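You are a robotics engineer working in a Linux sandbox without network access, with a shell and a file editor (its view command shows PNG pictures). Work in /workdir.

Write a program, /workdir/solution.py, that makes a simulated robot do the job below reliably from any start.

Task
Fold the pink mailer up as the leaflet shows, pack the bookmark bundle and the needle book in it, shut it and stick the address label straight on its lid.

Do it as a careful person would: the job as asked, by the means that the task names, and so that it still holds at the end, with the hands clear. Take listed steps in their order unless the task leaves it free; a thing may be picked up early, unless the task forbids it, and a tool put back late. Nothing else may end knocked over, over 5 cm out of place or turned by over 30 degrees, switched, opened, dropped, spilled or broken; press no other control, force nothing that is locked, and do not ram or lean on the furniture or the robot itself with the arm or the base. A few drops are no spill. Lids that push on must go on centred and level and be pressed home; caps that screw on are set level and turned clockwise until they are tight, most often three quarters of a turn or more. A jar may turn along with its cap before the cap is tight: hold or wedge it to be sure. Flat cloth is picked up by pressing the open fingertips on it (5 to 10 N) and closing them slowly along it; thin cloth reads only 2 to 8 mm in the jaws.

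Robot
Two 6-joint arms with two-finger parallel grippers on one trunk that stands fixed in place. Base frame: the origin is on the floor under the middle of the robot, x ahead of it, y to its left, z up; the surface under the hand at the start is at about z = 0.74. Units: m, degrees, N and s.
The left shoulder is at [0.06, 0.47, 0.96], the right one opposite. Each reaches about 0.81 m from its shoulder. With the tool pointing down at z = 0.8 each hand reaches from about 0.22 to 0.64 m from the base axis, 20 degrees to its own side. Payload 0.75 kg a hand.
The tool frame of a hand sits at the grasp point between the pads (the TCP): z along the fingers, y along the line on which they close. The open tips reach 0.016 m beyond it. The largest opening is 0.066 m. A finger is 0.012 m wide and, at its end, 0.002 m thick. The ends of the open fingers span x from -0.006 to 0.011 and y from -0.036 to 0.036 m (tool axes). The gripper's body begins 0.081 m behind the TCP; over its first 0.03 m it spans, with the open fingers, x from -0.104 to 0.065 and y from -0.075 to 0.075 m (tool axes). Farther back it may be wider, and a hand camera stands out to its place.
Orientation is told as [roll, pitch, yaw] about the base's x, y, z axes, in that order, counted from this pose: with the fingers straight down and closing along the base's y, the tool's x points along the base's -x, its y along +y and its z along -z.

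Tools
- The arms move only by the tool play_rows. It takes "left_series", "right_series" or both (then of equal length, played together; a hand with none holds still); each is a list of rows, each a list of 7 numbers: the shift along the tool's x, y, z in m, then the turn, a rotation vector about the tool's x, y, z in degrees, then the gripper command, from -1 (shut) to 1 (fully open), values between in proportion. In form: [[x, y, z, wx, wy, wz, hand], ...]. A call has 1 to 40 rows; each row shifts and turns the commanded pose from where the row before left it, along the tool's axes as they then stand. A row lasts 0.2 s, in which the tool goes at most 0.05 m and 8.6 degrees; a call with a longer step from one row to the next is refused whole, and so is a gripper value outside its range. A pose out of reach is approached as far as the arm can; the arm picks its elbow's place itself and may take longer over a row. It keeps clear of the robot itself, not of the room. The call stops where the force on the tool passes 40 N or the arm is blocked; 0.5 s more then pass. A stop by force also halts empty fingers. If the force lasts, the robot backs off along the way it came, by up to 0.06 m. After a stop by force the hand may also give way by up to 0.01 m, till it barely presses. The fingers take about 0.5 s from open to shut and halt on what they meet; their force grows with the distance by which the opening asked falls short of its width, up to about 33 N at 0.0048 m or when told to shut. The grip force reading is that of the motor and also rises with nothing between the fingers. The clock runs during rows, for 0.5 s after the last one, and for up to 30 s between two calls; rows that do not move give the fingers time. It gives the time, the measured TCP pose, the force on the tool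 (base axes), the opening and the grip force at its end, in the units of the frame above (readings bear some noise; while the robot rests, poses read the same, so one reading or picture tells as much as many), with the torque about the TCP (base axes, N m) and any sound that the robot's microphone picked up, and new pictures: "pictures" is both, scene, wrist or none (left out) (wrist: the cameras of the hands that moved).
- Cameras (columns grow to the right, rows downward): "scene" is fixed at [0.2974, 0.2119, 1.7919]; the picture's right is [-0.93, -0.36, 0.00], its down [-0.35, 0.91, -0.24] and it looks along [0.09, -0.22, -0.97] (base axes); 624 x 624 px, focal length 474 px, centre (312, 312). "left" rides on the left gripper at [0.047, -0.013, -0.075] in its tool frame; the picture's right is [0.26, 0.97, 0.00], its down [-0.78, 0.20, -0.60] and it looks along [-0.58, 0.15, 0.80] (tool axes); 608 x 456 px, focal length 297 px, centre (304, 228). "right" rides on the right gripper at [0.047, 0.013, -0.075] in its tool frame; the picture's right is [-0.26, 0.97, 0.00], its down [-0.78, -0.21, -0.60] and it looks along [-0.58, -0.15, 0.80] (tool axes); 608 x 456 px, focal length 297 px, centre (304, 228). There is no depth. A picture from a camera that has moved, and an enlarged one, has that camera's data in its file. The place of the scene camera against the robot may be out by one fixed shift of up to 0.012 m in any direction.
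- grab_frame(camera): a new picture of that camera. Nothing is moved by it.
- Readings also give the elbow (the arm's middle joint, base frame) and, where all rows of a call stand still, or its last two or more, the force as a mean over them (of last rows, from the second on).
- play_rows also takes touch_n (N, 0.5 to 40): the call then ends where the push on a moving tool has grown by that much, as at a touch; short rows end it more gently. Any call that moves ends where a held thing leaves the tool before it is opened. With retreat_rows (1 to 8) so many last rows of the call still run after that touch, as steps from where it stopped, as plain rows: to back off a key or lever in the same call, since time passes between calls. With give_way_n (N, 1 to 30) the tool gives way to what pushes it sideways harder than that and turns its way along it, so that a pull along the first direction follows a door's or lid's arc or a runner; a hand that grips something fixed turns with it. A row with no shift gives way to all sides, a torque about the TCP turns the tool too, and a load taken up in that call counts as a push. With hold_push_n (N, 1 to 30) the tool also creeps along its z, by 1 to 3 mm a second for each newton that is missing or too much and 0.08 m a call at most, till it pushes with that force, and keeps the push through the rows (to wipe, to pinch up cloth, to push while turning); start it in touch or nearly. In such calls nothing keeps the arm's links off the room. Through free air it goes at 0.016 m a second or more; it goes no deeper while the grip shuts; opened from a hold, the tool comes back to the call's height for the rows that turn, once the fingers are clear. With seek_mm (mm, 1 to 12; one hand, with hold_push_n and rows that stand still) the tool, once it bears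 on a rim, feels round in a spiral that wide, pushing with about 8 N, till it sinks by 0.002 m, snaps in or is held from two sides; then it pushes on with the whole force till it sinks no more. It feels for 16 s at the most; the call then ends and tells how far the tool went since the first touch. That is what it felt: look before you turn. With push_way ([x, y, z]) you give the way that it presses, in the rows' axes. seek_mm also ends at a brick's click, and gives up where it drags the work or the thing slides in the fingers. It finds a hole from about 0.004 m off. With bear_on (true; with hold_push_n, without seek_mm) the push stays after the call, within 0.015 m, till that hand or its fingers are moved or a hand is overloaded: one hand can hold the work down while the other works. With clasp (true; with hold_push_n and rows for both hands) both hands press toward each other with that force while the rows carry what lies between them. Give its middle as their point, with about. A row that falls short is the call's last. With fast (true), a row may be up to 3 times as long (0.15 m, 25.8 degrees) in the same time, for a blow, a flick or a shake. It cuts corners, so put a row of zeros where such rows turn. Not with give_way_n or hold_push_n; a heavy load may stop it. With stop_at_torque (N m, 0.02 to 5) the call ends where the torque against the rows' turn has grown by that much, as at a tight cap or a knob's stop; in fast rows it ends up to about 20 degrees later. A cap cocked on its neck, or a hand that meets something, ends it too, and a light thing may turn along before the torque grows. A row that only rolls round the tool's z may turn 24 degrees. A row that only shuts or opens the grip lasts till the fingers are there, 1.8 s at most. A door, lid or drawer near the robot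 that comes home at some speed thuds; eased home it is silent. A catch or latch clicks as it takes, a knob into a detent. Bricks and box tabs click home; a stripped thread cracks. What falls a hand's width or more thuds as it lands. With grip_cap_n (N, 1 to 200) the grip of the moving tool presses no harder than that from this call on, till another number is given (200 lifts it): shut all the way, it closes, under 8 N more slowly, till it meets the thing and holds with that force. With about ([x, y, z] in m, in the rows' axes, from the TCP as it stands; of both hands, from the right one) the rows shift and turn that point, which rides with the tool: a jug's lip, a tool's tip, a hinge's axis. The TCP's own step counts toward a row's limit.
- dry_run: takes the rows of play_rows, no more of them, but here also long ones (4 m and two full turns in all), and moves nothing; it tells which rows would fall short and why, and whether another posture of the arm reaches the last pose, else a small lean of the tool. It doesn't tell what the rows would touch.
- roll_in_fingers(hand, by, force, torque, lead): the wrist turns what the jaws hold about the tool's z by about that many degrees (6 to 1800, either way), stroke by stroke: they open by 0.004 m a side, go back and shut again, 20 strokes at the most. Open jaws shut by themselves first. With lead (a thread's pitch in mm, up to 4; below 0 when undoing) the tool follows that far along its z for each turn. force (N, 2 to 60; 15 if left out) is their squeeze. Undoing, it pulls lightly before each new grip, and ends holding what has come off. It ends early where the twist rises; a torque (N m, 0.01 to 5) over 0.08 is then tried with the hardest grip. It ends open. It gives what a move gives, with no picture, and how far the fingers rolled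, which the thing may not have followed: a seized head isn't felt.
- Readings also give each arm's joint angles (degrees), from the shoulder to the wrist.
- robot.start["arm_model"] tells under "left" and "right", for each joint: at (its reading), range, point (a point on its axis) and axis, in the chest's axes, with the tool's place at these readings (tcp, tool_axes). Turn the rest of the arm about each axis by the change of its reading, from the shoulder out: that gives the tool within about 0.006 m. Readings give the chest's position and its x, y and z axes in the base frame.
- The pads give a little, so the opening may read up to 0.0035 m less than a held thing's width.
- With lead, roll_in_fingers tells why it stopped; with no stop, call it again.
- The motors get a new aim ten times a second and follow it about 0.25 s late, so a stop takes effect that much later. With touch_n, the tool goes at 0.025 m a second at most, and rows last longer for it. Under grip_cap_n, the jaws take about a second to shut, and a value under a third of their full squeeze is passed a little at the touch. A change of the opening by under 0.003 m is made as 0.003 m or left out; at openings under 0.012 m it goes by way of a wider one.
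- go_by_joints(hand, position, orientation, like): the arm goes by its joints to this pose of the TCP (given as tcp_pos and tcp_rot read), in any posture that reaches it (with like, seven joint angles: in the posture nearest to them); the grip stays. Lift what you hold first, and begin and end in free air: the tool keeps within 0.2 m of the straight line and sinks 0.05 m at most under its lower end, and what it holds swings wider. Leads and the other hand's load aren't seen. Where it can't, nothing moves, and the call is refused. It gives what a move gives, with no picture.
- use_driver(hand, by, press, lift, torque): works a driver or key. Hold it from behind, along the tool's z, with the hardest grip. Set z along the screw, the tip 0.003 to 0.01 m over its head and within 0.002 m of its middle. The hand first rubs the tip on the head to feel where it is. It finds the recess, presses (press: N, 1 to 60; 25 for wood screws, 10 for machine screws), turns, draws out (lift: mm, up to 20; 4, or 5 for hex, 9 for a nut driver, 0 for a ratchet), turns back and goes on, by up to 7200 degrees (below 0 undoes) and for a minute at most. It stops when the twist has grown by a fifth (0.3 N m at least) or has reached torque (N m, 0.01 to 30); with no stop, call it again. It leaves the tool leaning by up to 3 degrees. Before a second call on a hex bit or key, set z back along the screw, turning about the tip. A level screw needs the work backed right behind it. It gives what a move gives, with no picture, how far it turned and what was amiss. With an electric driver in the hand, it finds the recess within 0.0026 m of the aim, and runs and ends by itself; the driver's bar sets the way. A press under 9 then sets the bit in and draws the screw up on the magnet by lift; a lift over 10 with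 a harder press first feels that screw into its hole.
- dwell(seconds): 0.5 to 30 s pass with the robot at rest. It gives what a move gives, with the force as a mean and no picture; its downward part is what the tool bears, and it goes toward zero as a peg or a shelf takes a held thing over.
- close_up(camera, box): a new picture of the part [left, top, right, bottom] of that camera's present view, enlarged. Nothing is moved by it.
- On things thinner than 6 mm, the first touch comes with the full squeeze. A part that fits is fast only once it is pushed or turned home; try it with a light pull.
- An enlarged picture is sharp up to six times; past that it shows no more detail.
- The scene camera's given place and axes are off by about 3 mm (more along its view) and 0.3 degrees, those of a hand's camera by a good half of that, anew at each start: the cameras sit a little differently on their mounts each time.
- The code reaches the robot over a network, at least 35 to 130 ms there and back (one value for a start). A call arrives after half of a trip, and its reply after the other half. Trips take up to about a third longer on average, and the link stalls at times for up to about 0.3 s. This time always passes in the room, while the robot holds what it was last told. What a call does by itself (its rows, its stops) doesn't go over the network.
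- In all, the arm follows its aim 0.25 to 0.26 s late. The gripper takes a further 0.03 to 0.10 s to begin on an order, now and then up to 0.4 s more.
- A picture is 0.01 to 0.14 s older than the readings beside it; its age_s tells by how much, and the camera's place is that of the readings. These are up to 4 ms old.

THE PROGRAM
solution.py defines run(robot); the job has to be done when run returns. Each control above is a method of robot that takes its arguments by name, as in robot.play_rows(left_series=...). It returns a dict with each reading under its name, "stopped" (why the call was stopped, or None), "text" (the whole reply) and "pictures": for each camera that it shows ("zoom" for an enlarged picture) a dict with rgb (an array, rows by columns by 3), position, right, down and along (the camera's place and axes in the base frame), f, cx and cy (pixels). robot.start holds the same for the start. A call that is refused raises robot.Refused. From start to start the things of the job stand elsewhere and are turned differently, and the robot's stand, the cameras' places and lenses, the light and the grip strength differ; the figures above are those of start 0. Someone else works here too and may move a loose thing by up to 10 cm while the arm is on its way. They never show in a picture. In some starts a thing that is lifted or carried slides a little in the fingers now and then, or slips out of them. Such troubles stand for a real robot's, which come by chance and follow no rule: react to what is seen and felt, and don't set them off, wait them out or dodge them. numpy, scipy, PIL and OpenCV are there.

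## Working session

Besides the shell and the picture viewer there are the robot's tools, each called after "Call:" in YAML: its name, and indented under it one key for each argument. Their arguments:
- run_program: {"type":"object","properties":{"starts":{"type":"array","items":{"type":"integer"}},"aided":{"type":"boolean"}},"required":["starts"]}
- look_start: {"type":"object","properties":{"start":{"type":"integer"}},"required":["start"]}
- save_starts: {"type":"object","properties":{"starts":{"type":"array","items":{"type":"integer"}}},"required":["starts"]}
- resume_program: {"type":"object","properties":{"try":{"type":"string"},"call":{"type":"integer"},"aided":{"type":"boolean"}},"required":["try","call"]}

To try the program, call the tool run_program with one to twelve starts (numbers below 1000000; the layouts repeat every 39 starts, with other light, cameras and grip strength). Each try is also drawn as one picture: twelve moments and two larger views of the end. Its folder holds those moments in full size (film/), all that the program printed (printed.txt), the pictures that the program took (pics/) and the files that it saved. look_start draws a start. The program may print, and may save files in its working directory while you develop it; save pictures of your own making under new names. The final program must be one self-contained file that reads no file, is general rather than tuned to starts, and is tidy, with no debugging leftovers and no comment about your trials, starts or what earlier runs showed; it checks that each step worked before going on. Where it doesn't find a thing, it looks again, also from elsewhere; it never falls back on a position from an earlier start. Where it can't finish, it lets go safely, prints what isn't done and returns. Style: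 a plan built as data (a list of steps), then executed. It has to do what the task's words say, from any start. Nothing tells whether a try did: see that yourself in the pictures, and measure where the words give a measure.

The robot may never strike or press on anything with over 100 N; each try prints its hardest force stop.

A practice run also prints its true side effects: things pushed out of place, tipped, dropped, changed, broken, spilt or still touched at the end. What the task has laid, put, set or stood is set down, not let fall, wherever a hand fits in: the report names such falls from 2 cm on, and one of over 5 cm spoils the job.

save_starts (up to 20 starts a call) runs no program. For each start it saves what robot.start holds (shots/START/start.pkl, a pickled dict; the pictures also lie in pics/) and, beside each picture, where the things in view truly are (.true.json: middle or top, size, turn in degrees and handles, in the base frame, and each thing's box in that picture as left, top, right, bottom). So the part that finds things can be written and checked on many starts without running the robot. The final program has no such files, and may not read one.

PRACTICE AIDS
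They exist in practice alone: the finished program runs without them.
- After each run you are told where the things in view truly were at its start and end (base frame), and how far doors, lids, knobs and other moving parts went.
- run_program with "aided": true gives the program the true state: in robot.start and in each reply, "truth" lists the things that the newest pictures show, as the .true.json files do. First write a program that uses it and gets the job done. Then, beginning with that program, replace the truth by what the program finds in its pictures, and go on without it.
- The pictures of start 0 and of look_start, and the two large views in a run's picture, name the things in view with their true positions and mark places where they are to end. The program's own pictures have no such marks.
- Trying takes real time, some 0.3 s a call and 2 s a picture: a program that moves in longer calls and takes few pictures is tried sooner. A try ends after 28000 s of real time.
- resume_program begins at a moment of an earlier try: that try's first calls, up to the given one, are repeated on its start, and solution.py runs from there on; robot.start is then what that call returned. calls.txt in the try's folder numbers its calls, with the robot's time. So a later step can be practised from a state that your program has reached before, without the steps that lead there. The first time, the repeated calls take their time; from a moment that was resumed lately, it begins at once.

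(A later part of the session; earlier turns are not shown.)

```bash
cd /workdir && sed -n 700,1400p solution.py
```

```text
        for yaw in (-90, -100, -80, -110)
    ]
    grid.sort(key=lambda p: 2 * abs(p[0] - 370) + abs(p[1] - rig.mailer[1, 3]) + 5 * abs(p[2] + 90))

    def rate(M, rating):
        for h, poses in work:
            if rating <= best[0]:
                break
            rating = min(rating, ease(rig, h, [M @ T for T in poses])[0])
        best[0] = max(best[0], rating)
        return rating

    def card_room(M):
        return 3 * min(leaflet_room(rig, at(M, card)), *[box_room(box, at(M, card)) for box in rig.things.values()])

    here = rate(rig.mailer, 99)
    if here >= 10:
        return 21, rig.mailer
    rating, place = first_good((on_table(*p) for p in grid), lambda M: rate(M, card_room(M)), 20)
    return (rating, place) if rating > here + 3 else (here, rig.mailer)


def handier(rig, work):
    """The hand for which work(hand) finds the better place."""
    return max(HANDS, key=lambda h: place_for(rig, work(h))[0])


def room_test(rig, h):
    """A function that tells how far a posture of this arm keeps from everything."""
    other = rig.arm[OTHER[h]]
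    arm = cKDTree(arm_points(other.h, other.q_wanted + other.offset, other.opening))
    card = cKDTree(at(rig.mailer, card_points(rig.folds)))

    def room(q, width):
        points = arm_points(h, q + rig.arm[h].offset, width)
        return min(
            card.query(points, distance_upper_bound=40)[0].min(),
            arm.query(points, distance_upper_bound=60)[0].min() - 15,
            points[:, 2].min() - TABLE,
            leaflet_room(rig, points),
            box_room(PLATFORM, points[:-len(FOREARM)]),
            *[box_room(box, points) for box in rig.things.values()]
        )

    return room


def travel(rig, h, T, bend=0, width=None, then=(), direct=True):
    """Takes a free hand to T by the shortest of some routes that keeps clear of everything."""
    arm = rig.arm[h]
    arm.offset = arm.usual_offset
    room = room_test(rig, h)
    outward = -SIDE[h]
    width = arm.width if width is None else width
    start, end = arm.q_wanted, arm.solve(T, bend=bend)

    def exits(q):
        yield []
        here = arm.tip(q)
        for way_out in (
            up(here, 60), back(here, 60), shift(0, 60 * outward, 70) @ here, shift(-50, 40 * outward, 80) @ here,
            up(back(here, 70), 80), shift(-30, 130 * outward, 130) @ here
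        ):
            try:
                near = arm.solve(way_out, q)
            except OutOfReach:
                continue
            if np.abs(near - q).max() < 60:
                yield [near]

    def aside(q):
        return np.r_[-8 * outward, -5, 100, q[3:]]

    pairs = [(a, b) for a in exits(start) for b in exits(end)]
    routes = [[*a, *b, end] for a, b in pairs if direct] + [
        [*a, aside((a or [start])[0]), aside((b or [end])[0]), *b, end] for a, b in pairs
    ]
    routes.sort(
        key=lambda route: np.abs(np.diff([start, *route], axis=0) * [2, 2, 2, 1, 1, 0.5]).max(1).sum() + 10 * len(route)
    )
    ends = [(arm.tip(q)[:3, 3], room(q, width) - 3) for q in (start, end)]
    legs = {}

    def needed(q):
        return min(25, *[there + 0.2 * np.linalg.norm(arm.tip(q)[:3, 3] - place) for place, there in ends])

    def margin(route):
        for a, b in zip([start, *route], route):
            key = a.tobytes() + b.tobytes()
            if key not in legs:
                legs[key] = min(room(q, width) - needed(q) for q in arm.swing(a, b))
            yield legs[key]

    _, route = first_good(routes, lambda route: min(margin(route)), 0)
    if width < arm.width:
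        rig.move(h, Grip(width, 2))
    if arm.is_gripping() and not arm.carries:
        raise Trouble(f'the {h} fingers have caught hold of something')
    try:
        rig.move(h, Grip(width, 1), *map(Swing, route), *then, speed=100, free=True)
    except Refusal:
        if not direct:
            raise
        travel(rig, h, T, bend, width, then, direct=False)


# ----------------------------------------------------------------------------------------------------------------------
# Pictures
# ----------------------------------------------------------------------------------------------------------------------


def camera_pose(picture):
    axes = np.c_[picture['right'], picture['down'], picture['along']]
    return pose(np.array(picture['position']) * 1000, Rotation.from_matrix(axes).as_matrix())


def shrunk(mask, size):
    return cv2.erode(mask.astype('u1'), np.ones((size, size), 'u1')) > 0


def colour_masks(rgb):
    """Tells the colours of the job apart, after taking out the cast that the green mat shows."""
    rgb = cv2.GaussianBlur(rgb.astype('f4'), (0, 0), 0.8)
    red, green, blue = np.log(rgb + 12).transpose(2, 0, 1)
    light = rgb.max(2)
    rosy = red + blue - 2 * green
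    warm = red - blue
    mat = (rosy < -np.interp(light, [35, 60, 110], [0.55, 0.3, 0.2])) & (green - red > 0.09)
    if mat.mean() > 0.02:
        warm -= np.clip(np.median(warm[mat]) + 0.12, -0.12, 0.12)
    pink = (rosy > np.interp(light, [40, 110, 160, 250], [0.4, 0.2, 0.12, 0.06])) & (warm > 0.2 * rosy - 0.05)
    tan = (warm > np.interp(light, [200, 250], [0.17, 0.08])) & (rosy < 0.03) & (light > 95)
    white = (
        light > np.clip(1.25 * np.median(light[mat]) if mat.any() else 0, 150, 225)
    ) & (np.abs(rosy) < 0.14) & (np.abs(warm) < 0.13) & ~pink
    glare = (
        cv2.morphologyEx(((light > 235) & (rgb.min(2) > 200)).astype('u1'), cv2.MORPH_OPEN, np.ones((7, 7), 'u1')) > 0
    )
    return {
        'any': light >= 0,
        'glare': glare,
        'light': light,
        'rosy': rosy,
        'pink': pink,
        'green': mat,
        'pale': (light > 130) & ~pink & ~mat,
        'white': white,
        'tan': tan,
        'purple': (rosy > 0.35) & (warm < 0) & (light > 50),
        'dark': (light < 140) & ~mat & ~pink,
        'not green': ~mat,
        'bright': 5 * green
    }


class View:
    """A picture, the pose of its camera with the doubt about it, and the borders of all that is pink or in glare."""

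    def __init__(self, picture, T, doubt):
        self.T = T
        self.doubt = np.repeat(doubt, 3)
        self.f = picture['f']
        self.centre = np.array([picture['cx'], picture['cy']]) - 0.5
        self.masks = colour_masks(picture['rgb'])
        pink = self.masks['pink']
        card = pink | self.masks['glare']
        self.masks['mat'] = shrunk(self.masks['green'], 5)
        self.masks['solid'] = shrunk(pink, 3) | shrunk(self.masks['green'], 3) | shrunk(self.masks['pale'], 7)
        borders = cv2.findContours(card.astype('u1'), cv2.RETR_LIST, cv2.CHAIN_APPROX_NONE)[0]
        pixels = np.vstack([np.zeros((1, 2), int)] + [x[::3, 0] for x in borders if len(x) > 90])
        down, right = np.gradient(cv2.GaussianBlur(card.astype('f4'), (0, 0), 1.8))
        normals = -np.stack([right, down], 2)[pixels[:, 1], pixels[:, 0]]
        sharp = np.linalg.norm(normals, axis=1)
        normals /= sharp[:, None] + 1e-9
        beyond = pixels[:, None] + normals[:, None] * np.arange(2, 32)[:, None]
        solid = self.has('solid', beyond)
        first = solid.argmax(1)
        inside = pixels - 4 * normals
        behind = beyond[np.arange(len(first)), first]
        by_mat = self.has('green', behind) & (self.has('light', behind) < self.has('light', inside))
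        pink_edge = self.has('pink', inside) & (self.has('rosy', inside) - self.has('rosy', beyond[:, :4]).min(1) > 0.1)
        good = solid.any(1) & (sharp > 0.09) & (pink_edge | self.has('glare', inside) & by_mat)
        self.pixels, self.normals, self.is_pink, self.on_mat = (
            (pixels + 0.8 * normals)[good],
            normals[good],
            pink_edge[good],
            (pink_edge & by_mat & (self.has('rosy', inside) > 0.2))[good]
        )
        self.gaps = first[good]  # how wide the cut edge looks

    def project(self, points, T=None):
        """The pixels of these points, and how many mm a pixel spans at each; that is 0 behind the camera."""
        local = at(inv(self.T if T is None else T), points)
        span = np.where(local[..., 2] > 15, local[..., 2] / self.f, 0)
        return (
            local[..., :2] / np.maximum(span, 1e-4)[..., None] + np.where(span > 0, 0, 1e6)[..., None] + self.centre,
            span
        )

    def has(self, colour, pixels):
        mask = self.masks[colour]
        column, row = np.moveaxis(np.clip(pixels + 0.5, -1, 1e4).astype(int), -1, 0)
        inside = (pixels.min(-1) >= 0) & (column < mask.shape[1]) & (row < mask.shape[0])
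        return mask[row * inside, column * inside] * inside

    def shows(self, colour, points):
        return self.has(colour, self.project(points)[0])

    def project_edges(self, points, ways, outward, T=None):
        """The pixels of points on edges, the spans of these pixels, and the normals that point out of the card."""
        pixels, span = self.project(points, T)
        normals = (self.project(points + 0.1 * ways, T)[0] - pixels)[..., ::-1] * [1, -1]
        normals *= np.sign(
            (normals * (self.project(points + 0.1 * outward, T)[0] - pixels)).sum(-1, keepdims=True)
        ) / (np.linalg.norm(normals, axis=-1, keepdims=True) + 1e-9)
        return pixels, span, normals


def hand_view(arm, picture):
    mounted = inv(fk(arm.h, arm.q)) @ camera_pose(picture)
    return View(picture, fk(arm.h, arm.q + arm.offset) @ mounted @ arm.mount, (1.5, 0.4))


def scene_view(rig, picture):
    return View(picture, rig.scene_pose, (0.5, 0.03))


def view_from(rig, h):
    return hand_view(rig.arm[h], rig.call('grab_frame', camera=h)['pictures'][h])


def take_views(rig, points, hands=HANDS):
    """New pictures from the scene camera, zoomed in on the points, and from these hands."""
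    local = at(inv(rig.scene_pose), points)
    pixels = local[:, :2] / local[:, 2:] * rig.scene['f'] + [rig.scene['cx'], rig.scene['cy']]
    size = np.array(rig.scene['rgb'].shape[1::-1])
    box = np.r_[np.clip(pixels.min(0) - 25, 0, size - 110), np.clip(pixels.max(0) + 25, 110, size)]
    picture = rig.call('close_up', camera='scene', box=box.astype(int).tolist())['pictures']['zoom']
    return [scene_view(rig, picture)] + [view_from(rig, h) for h in hands]


# ----------------------------------------------------------------------------------------------------------------------
# Seeing the mailer
# ----------------------------------------------------------------------------------------------------------------------

NAMED = list(PANELS)


def lineage(name):
    return [] if name is None else [*lineage(PANELS[name][0]), name]


CARRIES = np.array([[a in lineage(b) for b in NAMED] for a in NAMED])  # which panels turn with each crease


def crease_range(name):
    ranges = {
        'ear': (-80, 120), 'lid': (-75, 92), 'outer': (-4, 100), 'top': (-4, 112), 'inner': (-4, 112),
        'tuck': (-10, 130), 'wing': (-35, 120)
    }
    return ranges.get(name.split()[-1], (-4, 165))


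def panel_edges():
    """Points along all edges, the way along and the way out at each, its panel, and whether it lies on a crease."""
    parts = []
    for number, (name, (_, hinge, way, polygon)) in enumerate(PANELS.items()):
        points, ways = outline(polygon, 2.5)
        outward = ways[:, ::-1] * [1, -1] * np.sign(cv2.contourArea(np.array(polygon, 'f4'), True))

        def on_crease(hinge, way):
            return (np.abs((points - hinge) @ way) < 1.5) & (np.abs(ways @ way) < 0.1)

        own = ~np.any(
            [on_crease(*panel[1:3]) for panel in PANELS.values() if panel[0] == name] + [np.zeros(len(points), bool)], 0
        )
        zero = np.zeros(len(points))
        parts.append(
            np.c_[
                points, zero + THICK / 2, ways, zero, outward, zero, zero + number,
                on_crease(hinge, way) if way else zero
            ][own]
        )
    parts = np.vstack(parts)
    return parts[:, :3], parts[:, 3:6], parts[:, 6:9], parts[:, 9].astype(int), parts[:, 10] > 0


EDGE, EDGE_WAY, EDGE_OUT, EDGE_PANEL, ON_CREASE = panel_edges()
PARENT = np.array([NAMED.index(panel[0] or 'base') for panel in PANELS.values()])


def panel_map():
    chart = np.full((600, 600), 255, 'u1')
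    for number, panel in enumerate(PANELS.values()):
        cv2.fillPoly(chart, [np.round(np.array(panel[3]) + 300).astype('i4')], number)
    return chart


PANEL_MAP = panel_map()


def panel_frames(M, folds):
    return np.array([M @ folded(name, folds) for name in NAMED])


def visible_edges(frames, eye):
    """The edges that an eye sees: which ones they are, their points, ways along and ways out."""
    R, origin = frames[:, :3, :3], frames[:, :3, 3]
    eyes = np.einsum('pji,pj->pi', R, eye - origin) - THICK / 2 * EZ
    facing = np.sign(eyes[:, 2])
    face = EDGE + np.outer(facing[EDGE_PANEL] * ~ON_CREASE, THICK / 2 * EZ)
    points, ways, outward = [np.einsum('nij,nj->ni', R[EDGE_PANEL], x) for x in (face, EDGE_WAY, EDGE_OUT)]
    points += origin[EDGE_PANEL]
    rays = (points - eye) @ R
    share = -eyes[:, 2:] / np.where(np.abs(rays[..., 2]) > 1e-6, rays[..., 2], 1e-6)
    column, row = np.moveaxis(
        np.clip(eyes[:, None, :2] + share[..., None] * rays[..., :2] + 300.5, 0, 599).astype(int), -1, 0
    )
    panels = np.arange(len(frames))[:, None]
    hidden = (PANEL_MAP[row, column] == panels) & (panels != EDGE_PANEL) & (share > 0) & (
        (1 - share) * np.linalg.norm(points - eye, axis=1) > 2.5
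    )
    seen = np.flatnonzero(~hidden.any(0) & (~ON_CREASE | (facing != facing[PARENT])[EDGE_PANEL]))
    return seen, points[seen], ways[seen], outward[seen]


Match = namedtuple('Match', 'miss near length panel slope')


def match(view, T, frames, reach):
    """Pairs the pink borders of a view with the edges of the model.

    For each border point: how far it misses its edge, whether it is near enough to count, the length of border that it
    stands for, its panel, and how the miss grows with a shift and a turn of that panel.
    """
    seen, points, ways, outward = visible_edges(frames, T[:3, 3])
    pixels, span, normals = view.project_edges(points, ways, outward, T)
    weight = 2 * reach / max(np.median(span), 0.15) + 6
    distance, pair = cKDTree(np.c_[pixels, weight * normals]).query(np.c_[view.pixels, weight * view.normals])
    span, normals, points = span[pair], normals[pair], points[pair]
    miss = ((pixels[pair] - view.pixels) * normals).sum(1) * span + THICK / 2 * ON_CREASE[seen[pair]]
    near = (span > 0) & (
        distance * span < 2 * reach + 3 * span + 2
    ) & ((normals * view.normals).sum(1) > 0.7) & (view.gaps * span < THICK + 4 * span + 0.5)
    near &= view.is_pink | (reach < 4)  # a washed-out border may as well belong to something white
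    slope = np.c_[normals, -((pixels[pair] - view.centre) * normals).sum(1) / view.f] @ T[:3, :3].T
    return Match(
        miss, near, np.minimum(3 * span, 3), EDGE_PANEL[seen[pair]], np.c_[slope, np.radians(np.cross(points, slope))]
    )


def turn_about(point, axis):
    return np.r_[np.radians(np.cross(point, axis)), axis]
< truncated lines 354-363 >
...lds, doubt, start=12, pivot=0):
    """Moves and folds the model till its edges lie on the borders in the views.

    doubt is that of x, y, yaw and each crease. A mailer that is held by a wall may also tip about it: pivot is its x.
    """
    doubt = np.r_[2 if pivot else 0.05, doubt, *[view.doubt for view in views]]
    x = np.zeros(len(doubt))
    n = len(NAMED) + 3
    free = np.transpose([np.subtract(crease_range(name), folds[name]) for name in NAMED[1:]])
    for reach in [*np.geomspace(start, 1, int(3 * np.log(start)) + 2), 1, 1]:
        mailer = shift(*x[1:3], 0) @ M @ Rz(x[3]) @ shift(pivot, 0, 0) @ Ry(x[0]) @ shift(-pivot, 0, 0)
        angles = {**folds, **{name: folds[name] + turn for name, turn in zip(NAMED[1:], x[4:])}}
        frames = panel_frames(mailer, angles)
        cameras = [disturbed(view.T, change) for view, change in zip(views, x[n:].reshape(-1, 6))]
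        matches = [match(view, T, frames, reach) for view, T in zip(views, cameras)]
        motions = [
            turn_about(at(mailer, pivot * EX), mailer[:3, 1]),
            np.r_[EX, 0, 0, 0],
            np.r_[EY, 0, 0, 0],
            turn_about(mailer[:3, 3], EZ)
        ]
        motions += [
            turn_about(at(F, (*hinge, THICK / 2)), F[:3, :2] @ [way[1], -way[0]])
            for F, (_, hinge, way, _) in zip(frames[1:], list(PANELS.values())[1:])
        ]
        weight = np.diag(doubt ** -2.0)
        pull = weight @ x
        for i, (m, T) in enumerate(zip(matches, cameras)):
            J = np.zeros((len(m.miss), len(x)))
            J[:, :n] = m.slope @ np.transpose(motions) * CARRIES[[0, 0, 0, *range(len(NAMED))]][:, m.panel].T
            J[:, n + 6 * i:n + 6 * i + 6] = -m.slope @ np.transpose(
                [np.r_[axis, 0, 0, 0] for axis in np.eye(3)] + [turn_about(T[:3, 3], axis) for axis in np.eye(3)]
            )
            w = m.near * m.length / 12 / max(reach / 2, 0.7) ** 2 / (1 + (m.miss / reach / 1.5) ** 2) ** 2
            weight += J.T @ (w[:, None] * J)
            pull += J.T @ (w * m.miss)
        over = np.zeros(len(x))
        over[4:n] = x[4:n] - np.clip(x[4:n], *free)
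        weight += np.diag(over != 0)
        x -= np.linalg.solve(weight, pull + over)
    explained = stray = 0
    for view, m in zip(views, matches):
        fits = m.near & (np.abs(m.miss) < 2)
        explained += m.length @ fits
        stray += m.length @ (view.on_mat & (view.gaps < 4) & ~fits)
    return Fit(mailer, angles, cameras, np.linalg.inv(weight), explained, stray)


def search_crease(views, M, folds, name, trust):
    """The angle at which the card beyond a crease best meets the borders left over, and avoids the bare mat."""
    number = NAMED.index(name)
    frames = panel_frames(M, folds)
    carried = CARRIES[number]
    angles = np.arange(*crease_range(name), 3.0)
    turns = np.array([M @ folded(name, {**folds, name: angle}) @ inv(frames[number]) for angle in angles])
    edges = np.flatnonzero(carried[EDGE_PANEL] & ~ON_CREASE)[::2]
    points, ways, outward = [
        np.einsum('aij,njk,nk->ani', turns[:, :3, :3], frames[EDGE_PANEL[edges], :3, :3], x[edges], optimize=True)
        for x in (EDGE, EDGE_WAY, EDGE_OUT)
    ]
    points += np.array([at(T, frames[EDGE_PANEL[edges], :3, 3]) for T in turns])
    card = np.vstack([at(F, CARD[n][::3]) for F, n, moves in zip(frames, NAMED, carried) if moves])
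    card = np.array([at(T, card) for T in turns])
    score = -trust * np.minimum(np.abs(angles - folds[name]) / 30, 1) - (card[..., 2] < TABLE - 3).sum(1)
    for view in views:
        m = match(view, view.T, frames, 2)
        free = ~(m.near & (np.abs(m.miss) < 2.5) & ~carried[m.panel])
        pixels, span, normals = view.project_edges(points, ways, outward)
        distance, pair = cKDTree(np.vstack([view.pixels[free], (-1e3, -1e3)])).query(pixels, distance_upper_bound=40)
        partner = np.vstack([view.normals[free], np.zeros((2, 2))])[pair]
        score += (
            np.clip(1.3 - np.minimum(distance, 99) * span / 4, 0, 1) * ((partner * normals).sum(-1) > 0.9)
        ).sum(1) - view.shows('mat', card).sum(1)
    return angles[np.argmax(score)]


def grid_around(T, *steps):
    """Poses on a grid of shifts and turns about T; steps gives the extent and the pitch for x, y and yaw."""
    x, y, yaw = np.array(
        np.meshgrid(*[np.arange(-(extent // pitch), extent // pitch + 1) * pitch for extent, pitch in steps])
    ).reshape(3, -1)
    grid = np.tile(np.eye(4), (len(x), 1, 1))
    grid[:, 0, 0] = grid[:, 1, 1] = cosd(yaw)
    grid[:, 1, 0] = sind(yaw)
    grid[:, 0, 1] = -sind(yaw)
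    grid[:, 0, 3] = x
    grid[:, 1, 3] = y
    return T @ grid


def placed(poses, points):
    return points @ poses[:, :3, :3].transpose(0, 2, 1) + poses[:, None, :3, 3]


def search_mailer(views, M, folds, extent, turn):
    """The pose near M at which the card covers most pink and least mat."""
    card = card_points(folds)[::12]
    for steps in ([(extent, 16)] * 2 + [(turn, 8)], [(16, 5)] * 2 + [(8, 2.5)]):
        poses = grid_around(M, *steps)
        points = placed(poses, card)
        score = 0
        for view in views:
            pixels = view.project(points)[0]
            score += view.has('pink', pixels).sum(1) - 2 * view.has('mat', pixels).sum(1)
        M = poses[np.argmax(score)]
    return M


def worth(fit):
    return fit.explained - fit.stray


def loose_creases(folds):
    """The creases that no locked side holds fast."""
    locked = [side for side in LETTER.values() if folds[side + 'outer'] > 80 and folds[side + 'inner'] > 75]
    return [
        name
        for name in NAMED[1:]
        if 'wing' in name or not (name[:2] in locked or (locked and name in ('front', 'back')))
    ]


def see_mailer(views, M, folds, names, slack, pivot=0):
    """The fit next to what is expected; if that leaves borders over, the best one of wider searches."""

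    def fitted(M, folds, names, start):
        return fit_mailer(
            views,
            M,
            folds,
            [8 * slack, 8 * slack, 4 * slack] + [
                15 if name in names else 5 if name in loose_creases(folds) else 1.5 for name in NAMED[1:]
            ],
            start,
            pivot
        )

    def refolded(fit, names, trust):
        for name in names:
            angle = search_crease(views, fit.mailer, fit.folds, name, trust)
            if (
                abs(angle - fit.folds[name]) > 4
                and worth((other := fitted(fit.mailer, {**fit.folds, name: angle}, names, 6))) > worth(fit) + 2 * trust
            ):
                fit = other
        return fit

    fit = refolded(fitted(M, folds, names, 6 + 4 * min(slack, 3)), names, 4)
    if not is_clean(fit):
        fit = max(fit, refolded(fitted(search_mailer(views, M, folds, 130, 40), folds, names, 12), names, 4), key=worth)
    if not is_clean(fit):
        fit = refolded(fit, loose_creases(folds), 12)
    return fit


def is_clean(fit):
    return fit.stray < 0.12 * fit.explained


# ----------------------------------------------------------------------------------------------------------------------
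# Seeing the other things
# ----------------------------------------------------------------------------------------------------------------------

Patch = namedtuple('Patch', 'colour size depth y', defaults=(0, 0))  # the top of a block of one colour
PATCHES = {
    'bookmark bundle': [Patch('tan', (32, 46)), Patch('bright', (132, 46), 16)],
    'needle book': [Patch('purple', (76, 52), 16)],
    'tray': [Patch('not green', (170, 230), 13)],
    'label': [Patch('white', (90, 70))],
    'shaded label': [Patch('pale', (90, 70))],
    'feeder': [Patch('white', (90, 70)), Patch('dark', (120, 118), 75, 48)]
}
CORNERS = np.array([(-1, -1, 0), (1, -1, 0), (1, 1, 0), (-1, 1, 0)])


def around(T, distance):
    return at(T, distance * CORNERS)


def outline_seen(view, poses, name, inset):
    """For each pose of a thing, the share of its outline along which its colour is seen inside and not outside."""
    shares = []
    for colour, size, depth, y in PATCHES[name]:
        points, ways = outline(CORNERS[:, :2] * size / 2 + [0, y], min(size) / (3 if inset > 5 else 9))
        inward = ways[:, ::-1] * [-1, 1]
        inside, outside = [
            [view.project(placed(poses, np.c_[points + d * inward, np.full(len(points), z)]))[0] for z in {0, -depth}]
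            for d in (inset, -inset)
        ]
        shown = [view.has(colour, np.array(pixels)).min(0) for pixels in (inside, outside)]
        shares.append(
            (np.clip(1.0 * shown[0] - shown[1], -1, 1) * view.has('any', np.array(inside + outside)).all(0)).mean(1)
        )
    return np.mean(shares, 0)


def search_thing(views, name, T, extent, turn):
    """The pose in the plane of T at which the views best show a thing's top, and how much of its outline is seen."""
    for reach, angle, pitch, step in ((extent, turn, 8, 10), (10, 10, 2.5, 2.5), (3, 3, 0.75, 0.75)):
        poses = grid_around(T, (reach, pitch), (reach, pitch), (angle, step))
        scores = sum(outline_seen(view, poses, name, max(0.8 * pitch, 1.2)) for view in views)
        best = inv(T) @ (
            poses[np.argmax(scores)] if pitch > 5 else np.average(poses, 0, np.exp((scores - scores.max()) / 0.02))
        )
        T = T @ shift(*best[:2, 3], 0) @ Rz(yaw_of(best))
    return T, max(outline_seen(view, T[None], name, 3)[0] for view in views)


# ----------------------------------------------------------------------------------------------------------------------
# Finding things
# ----------------------------------------------------------------------------------------------------------------------

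Item = namedtuple('Item', 'size floor')
ITEMS = {'bookmark bundle': Item((132, 46, 16), 3), 'needle book': Item((76, 52, 16), 19)}
TRAY_FLOOR = TABLE + 5
FEEDER_TOP = TABLE + 75.3
WORK_AREA = on_table(350, 30, -90)


def peer(rig, h, frame, distance=230, tilts=(20, 35, 5)):
    """A view from above of the place at frame, for which this free hand is taken there."""
    other = rig.arm[OTHER[h]]
    busy = cKDTree(
        np.vstack([arm_points(other.h, other.q + other.offset, other.opening), at(rig.mailer, card_points(rig.folds))])
    )
    above = shift(*frame[:3, 3]) @ Rz(-90)
    poses = [
        stand(above, SIDE[h], (0, 0, 0), tilt, azimuth, roll) @ shift(0, 0, -distance) @ Ry(30) @ shift(-45, 0, 91)
        for tilt in tilts
        for azimuth in (0, -60, 60, -120)
        for roll in (0, 90, -90, 180)
    ]
    rating, T = first_good(poses, lambda T: ease(rig, h, [T], busy)[0], 24)
    if rating < 5:
        raise Trouble(f'the {h} hand has no room to look from')
    let_go(rig, h)
    travel(rig, h, T, ease(rig, h, [T])[1], 66)
    rig.settle(h)
    return view_from(rig, h)


def is_sure(fit, names):
    doubt = dict(zip(['tilt', 'x', 'y', 'yaw', *NAMED[1:]], np.sqrt(np.diag(fit.covariance))))
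    return is_clean(fit) and max(doubt['x'], doubt['y'], 2 * doubt['yaw'], *[doubt[name] / 2.5 for name in names]) < 2


def look(rig, *names, slack=1, otherwise=None):
    """Sees how the mailer lies and how the named creases stand. It is trouble if it is far from where it should be.

    otherwise gives the angles that the creases would have if the last move had failed.
    """
    expected = rig.mailer
    pivot = sum(90 * SIDE[h] for h in HANDS if rig.arm[h].holds == 'wall')
    guesses = [rig.folds] + ([{**rig.folds, **otherwise}] if otherwise else [])

    def see(M):
        fits = [see_mailer(views, M, folds, names, slack, pivot) for folds in guesses]
        return max(fits, key=lambda fit: worth(fit) + 6 * (fit is fits[0]))

    hands = [h for h in HANDS if not rig.arm[h].carries]
    views = take_views(rig, at(expected, card_points(rig.folds)), hands)
    fit = see(expected)
    for h in HANDS:
        if not is_sure(fit, names) and is_parked(rig, h):
            views.append(peer(rig, h, fit.mailer, 320))
            park(rig, h)
            fit = see(fit.mailer)
    if fit.explained < 60:
        raise Trouble('the mailer is not to be seen')
    doubts = zip(NAMED[1:], np.sqrt(np.diag(fit.covariance))[4:])
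    loose = loose_creases(rig.folds)
    rig.mailer = on_table(*fit.mailer[:2, 3], yaw_of(fit.mailer))
    rig.folds.update(
        {name: fit.folds[name] for name, doubt in doubts if name in names or (doubt < 2 and name in loose)}
    )
    for h, view, camera in zip(hands, views[1:], fit.cameras[1:]):
        if is_clean(fit) and not rig.arm[h].force.any():
            rig.arm[h].correct(camera @ inv(view.T))
    length, angle = apart(expected, rig.mailer)
    if length > 15 * slack or angle > 8 * slack:
        raise Trouble('the mailer has moved')


def find(rig, name, h, plane, extent, turn=90):
    """Searches a plane for a thing, from where the cameras are and then from above several places."""
    views = take_views(rig, around(plane, extent), [h])
    for place in (None, *around(plane, extent / 3)):
        if place is not None:
            views = [*views[:2], peer(rig, h, shift(*place), 330)]
        T, seen = search_thing(views, name, plane, extent, turn)
        if seen > 0.45:
            return T
    raise Trouble(f'the {name} is not to be seen')


Sighting = namedtuple('Sighting', 'q mounted camera weight')
SURVEY_POSES = [
    ((130, 20, 120), 10, 0, 0), ((110, -30, 110), 35, 25, 10), ((120, 60, 130), 25, 10, 70),
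    ((140, 0, 100), 20, 20, -35)
]


def sight_blank(rig):
    """For each hand, where the flat blank shows its camera to be in several postures."""
    M = rig.mailer
    middle = on_table(np.clip(M[0, 3], 320, 380), M[1, 3], -90)
    sightings = {h: [] for h in HANDS}
    for point, roll, pitch, yaw in SURVEY_POSES:
        poses = {
            h: pose(
                at(middle, np.multiply(point, (sg, 1, 1))), (Rx(sg * roll) @ Ry(pitch) @ Rz(sg * yaw))[:3, :3] @ DOWN
            )
            for h, sg in SIDE.items()
        }
        rig.play(
            {h: arm.plan([Grip(66, 1), Swing(arm.solve(poses[h], bend=1))], 60, 25) for h, arm in rig.arm.items()},
            wait=3,
            free=True
        )
        for h, arm in rig.arm.items():
            view = view_from(rig, h)
            fit = fit_camera(view, M, rig.folds, (12, 4), 30)
            weight = np.linalg.cholesky(
                np.linalg.inv(fit.covariance[-6:, -6:] + np.diag(np.repeat([0.5, 0.09], 3)) ** 2)
            ).T
            if is_clean(fit) and fit.explained > 250:
                sightings[h].append(
                    Sighting(arm.q, inv(fk(h, arm.q + arm.offset)) @ view.T @ inv(arm.mount), fit.cameras[0], weight)
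                )
    if min(map(len, sightings.values())) < 3:
        raise Trouble('a hand did not get enough views of the blank')
    return sightings


def fit_camera(view, M, folds, doubt, start):
    view.doubt = np.repeat(doubt, 3)
    return fit_mailer([view], M, folds, np.full(len(NAMED) + 2, 0.01), start)
```

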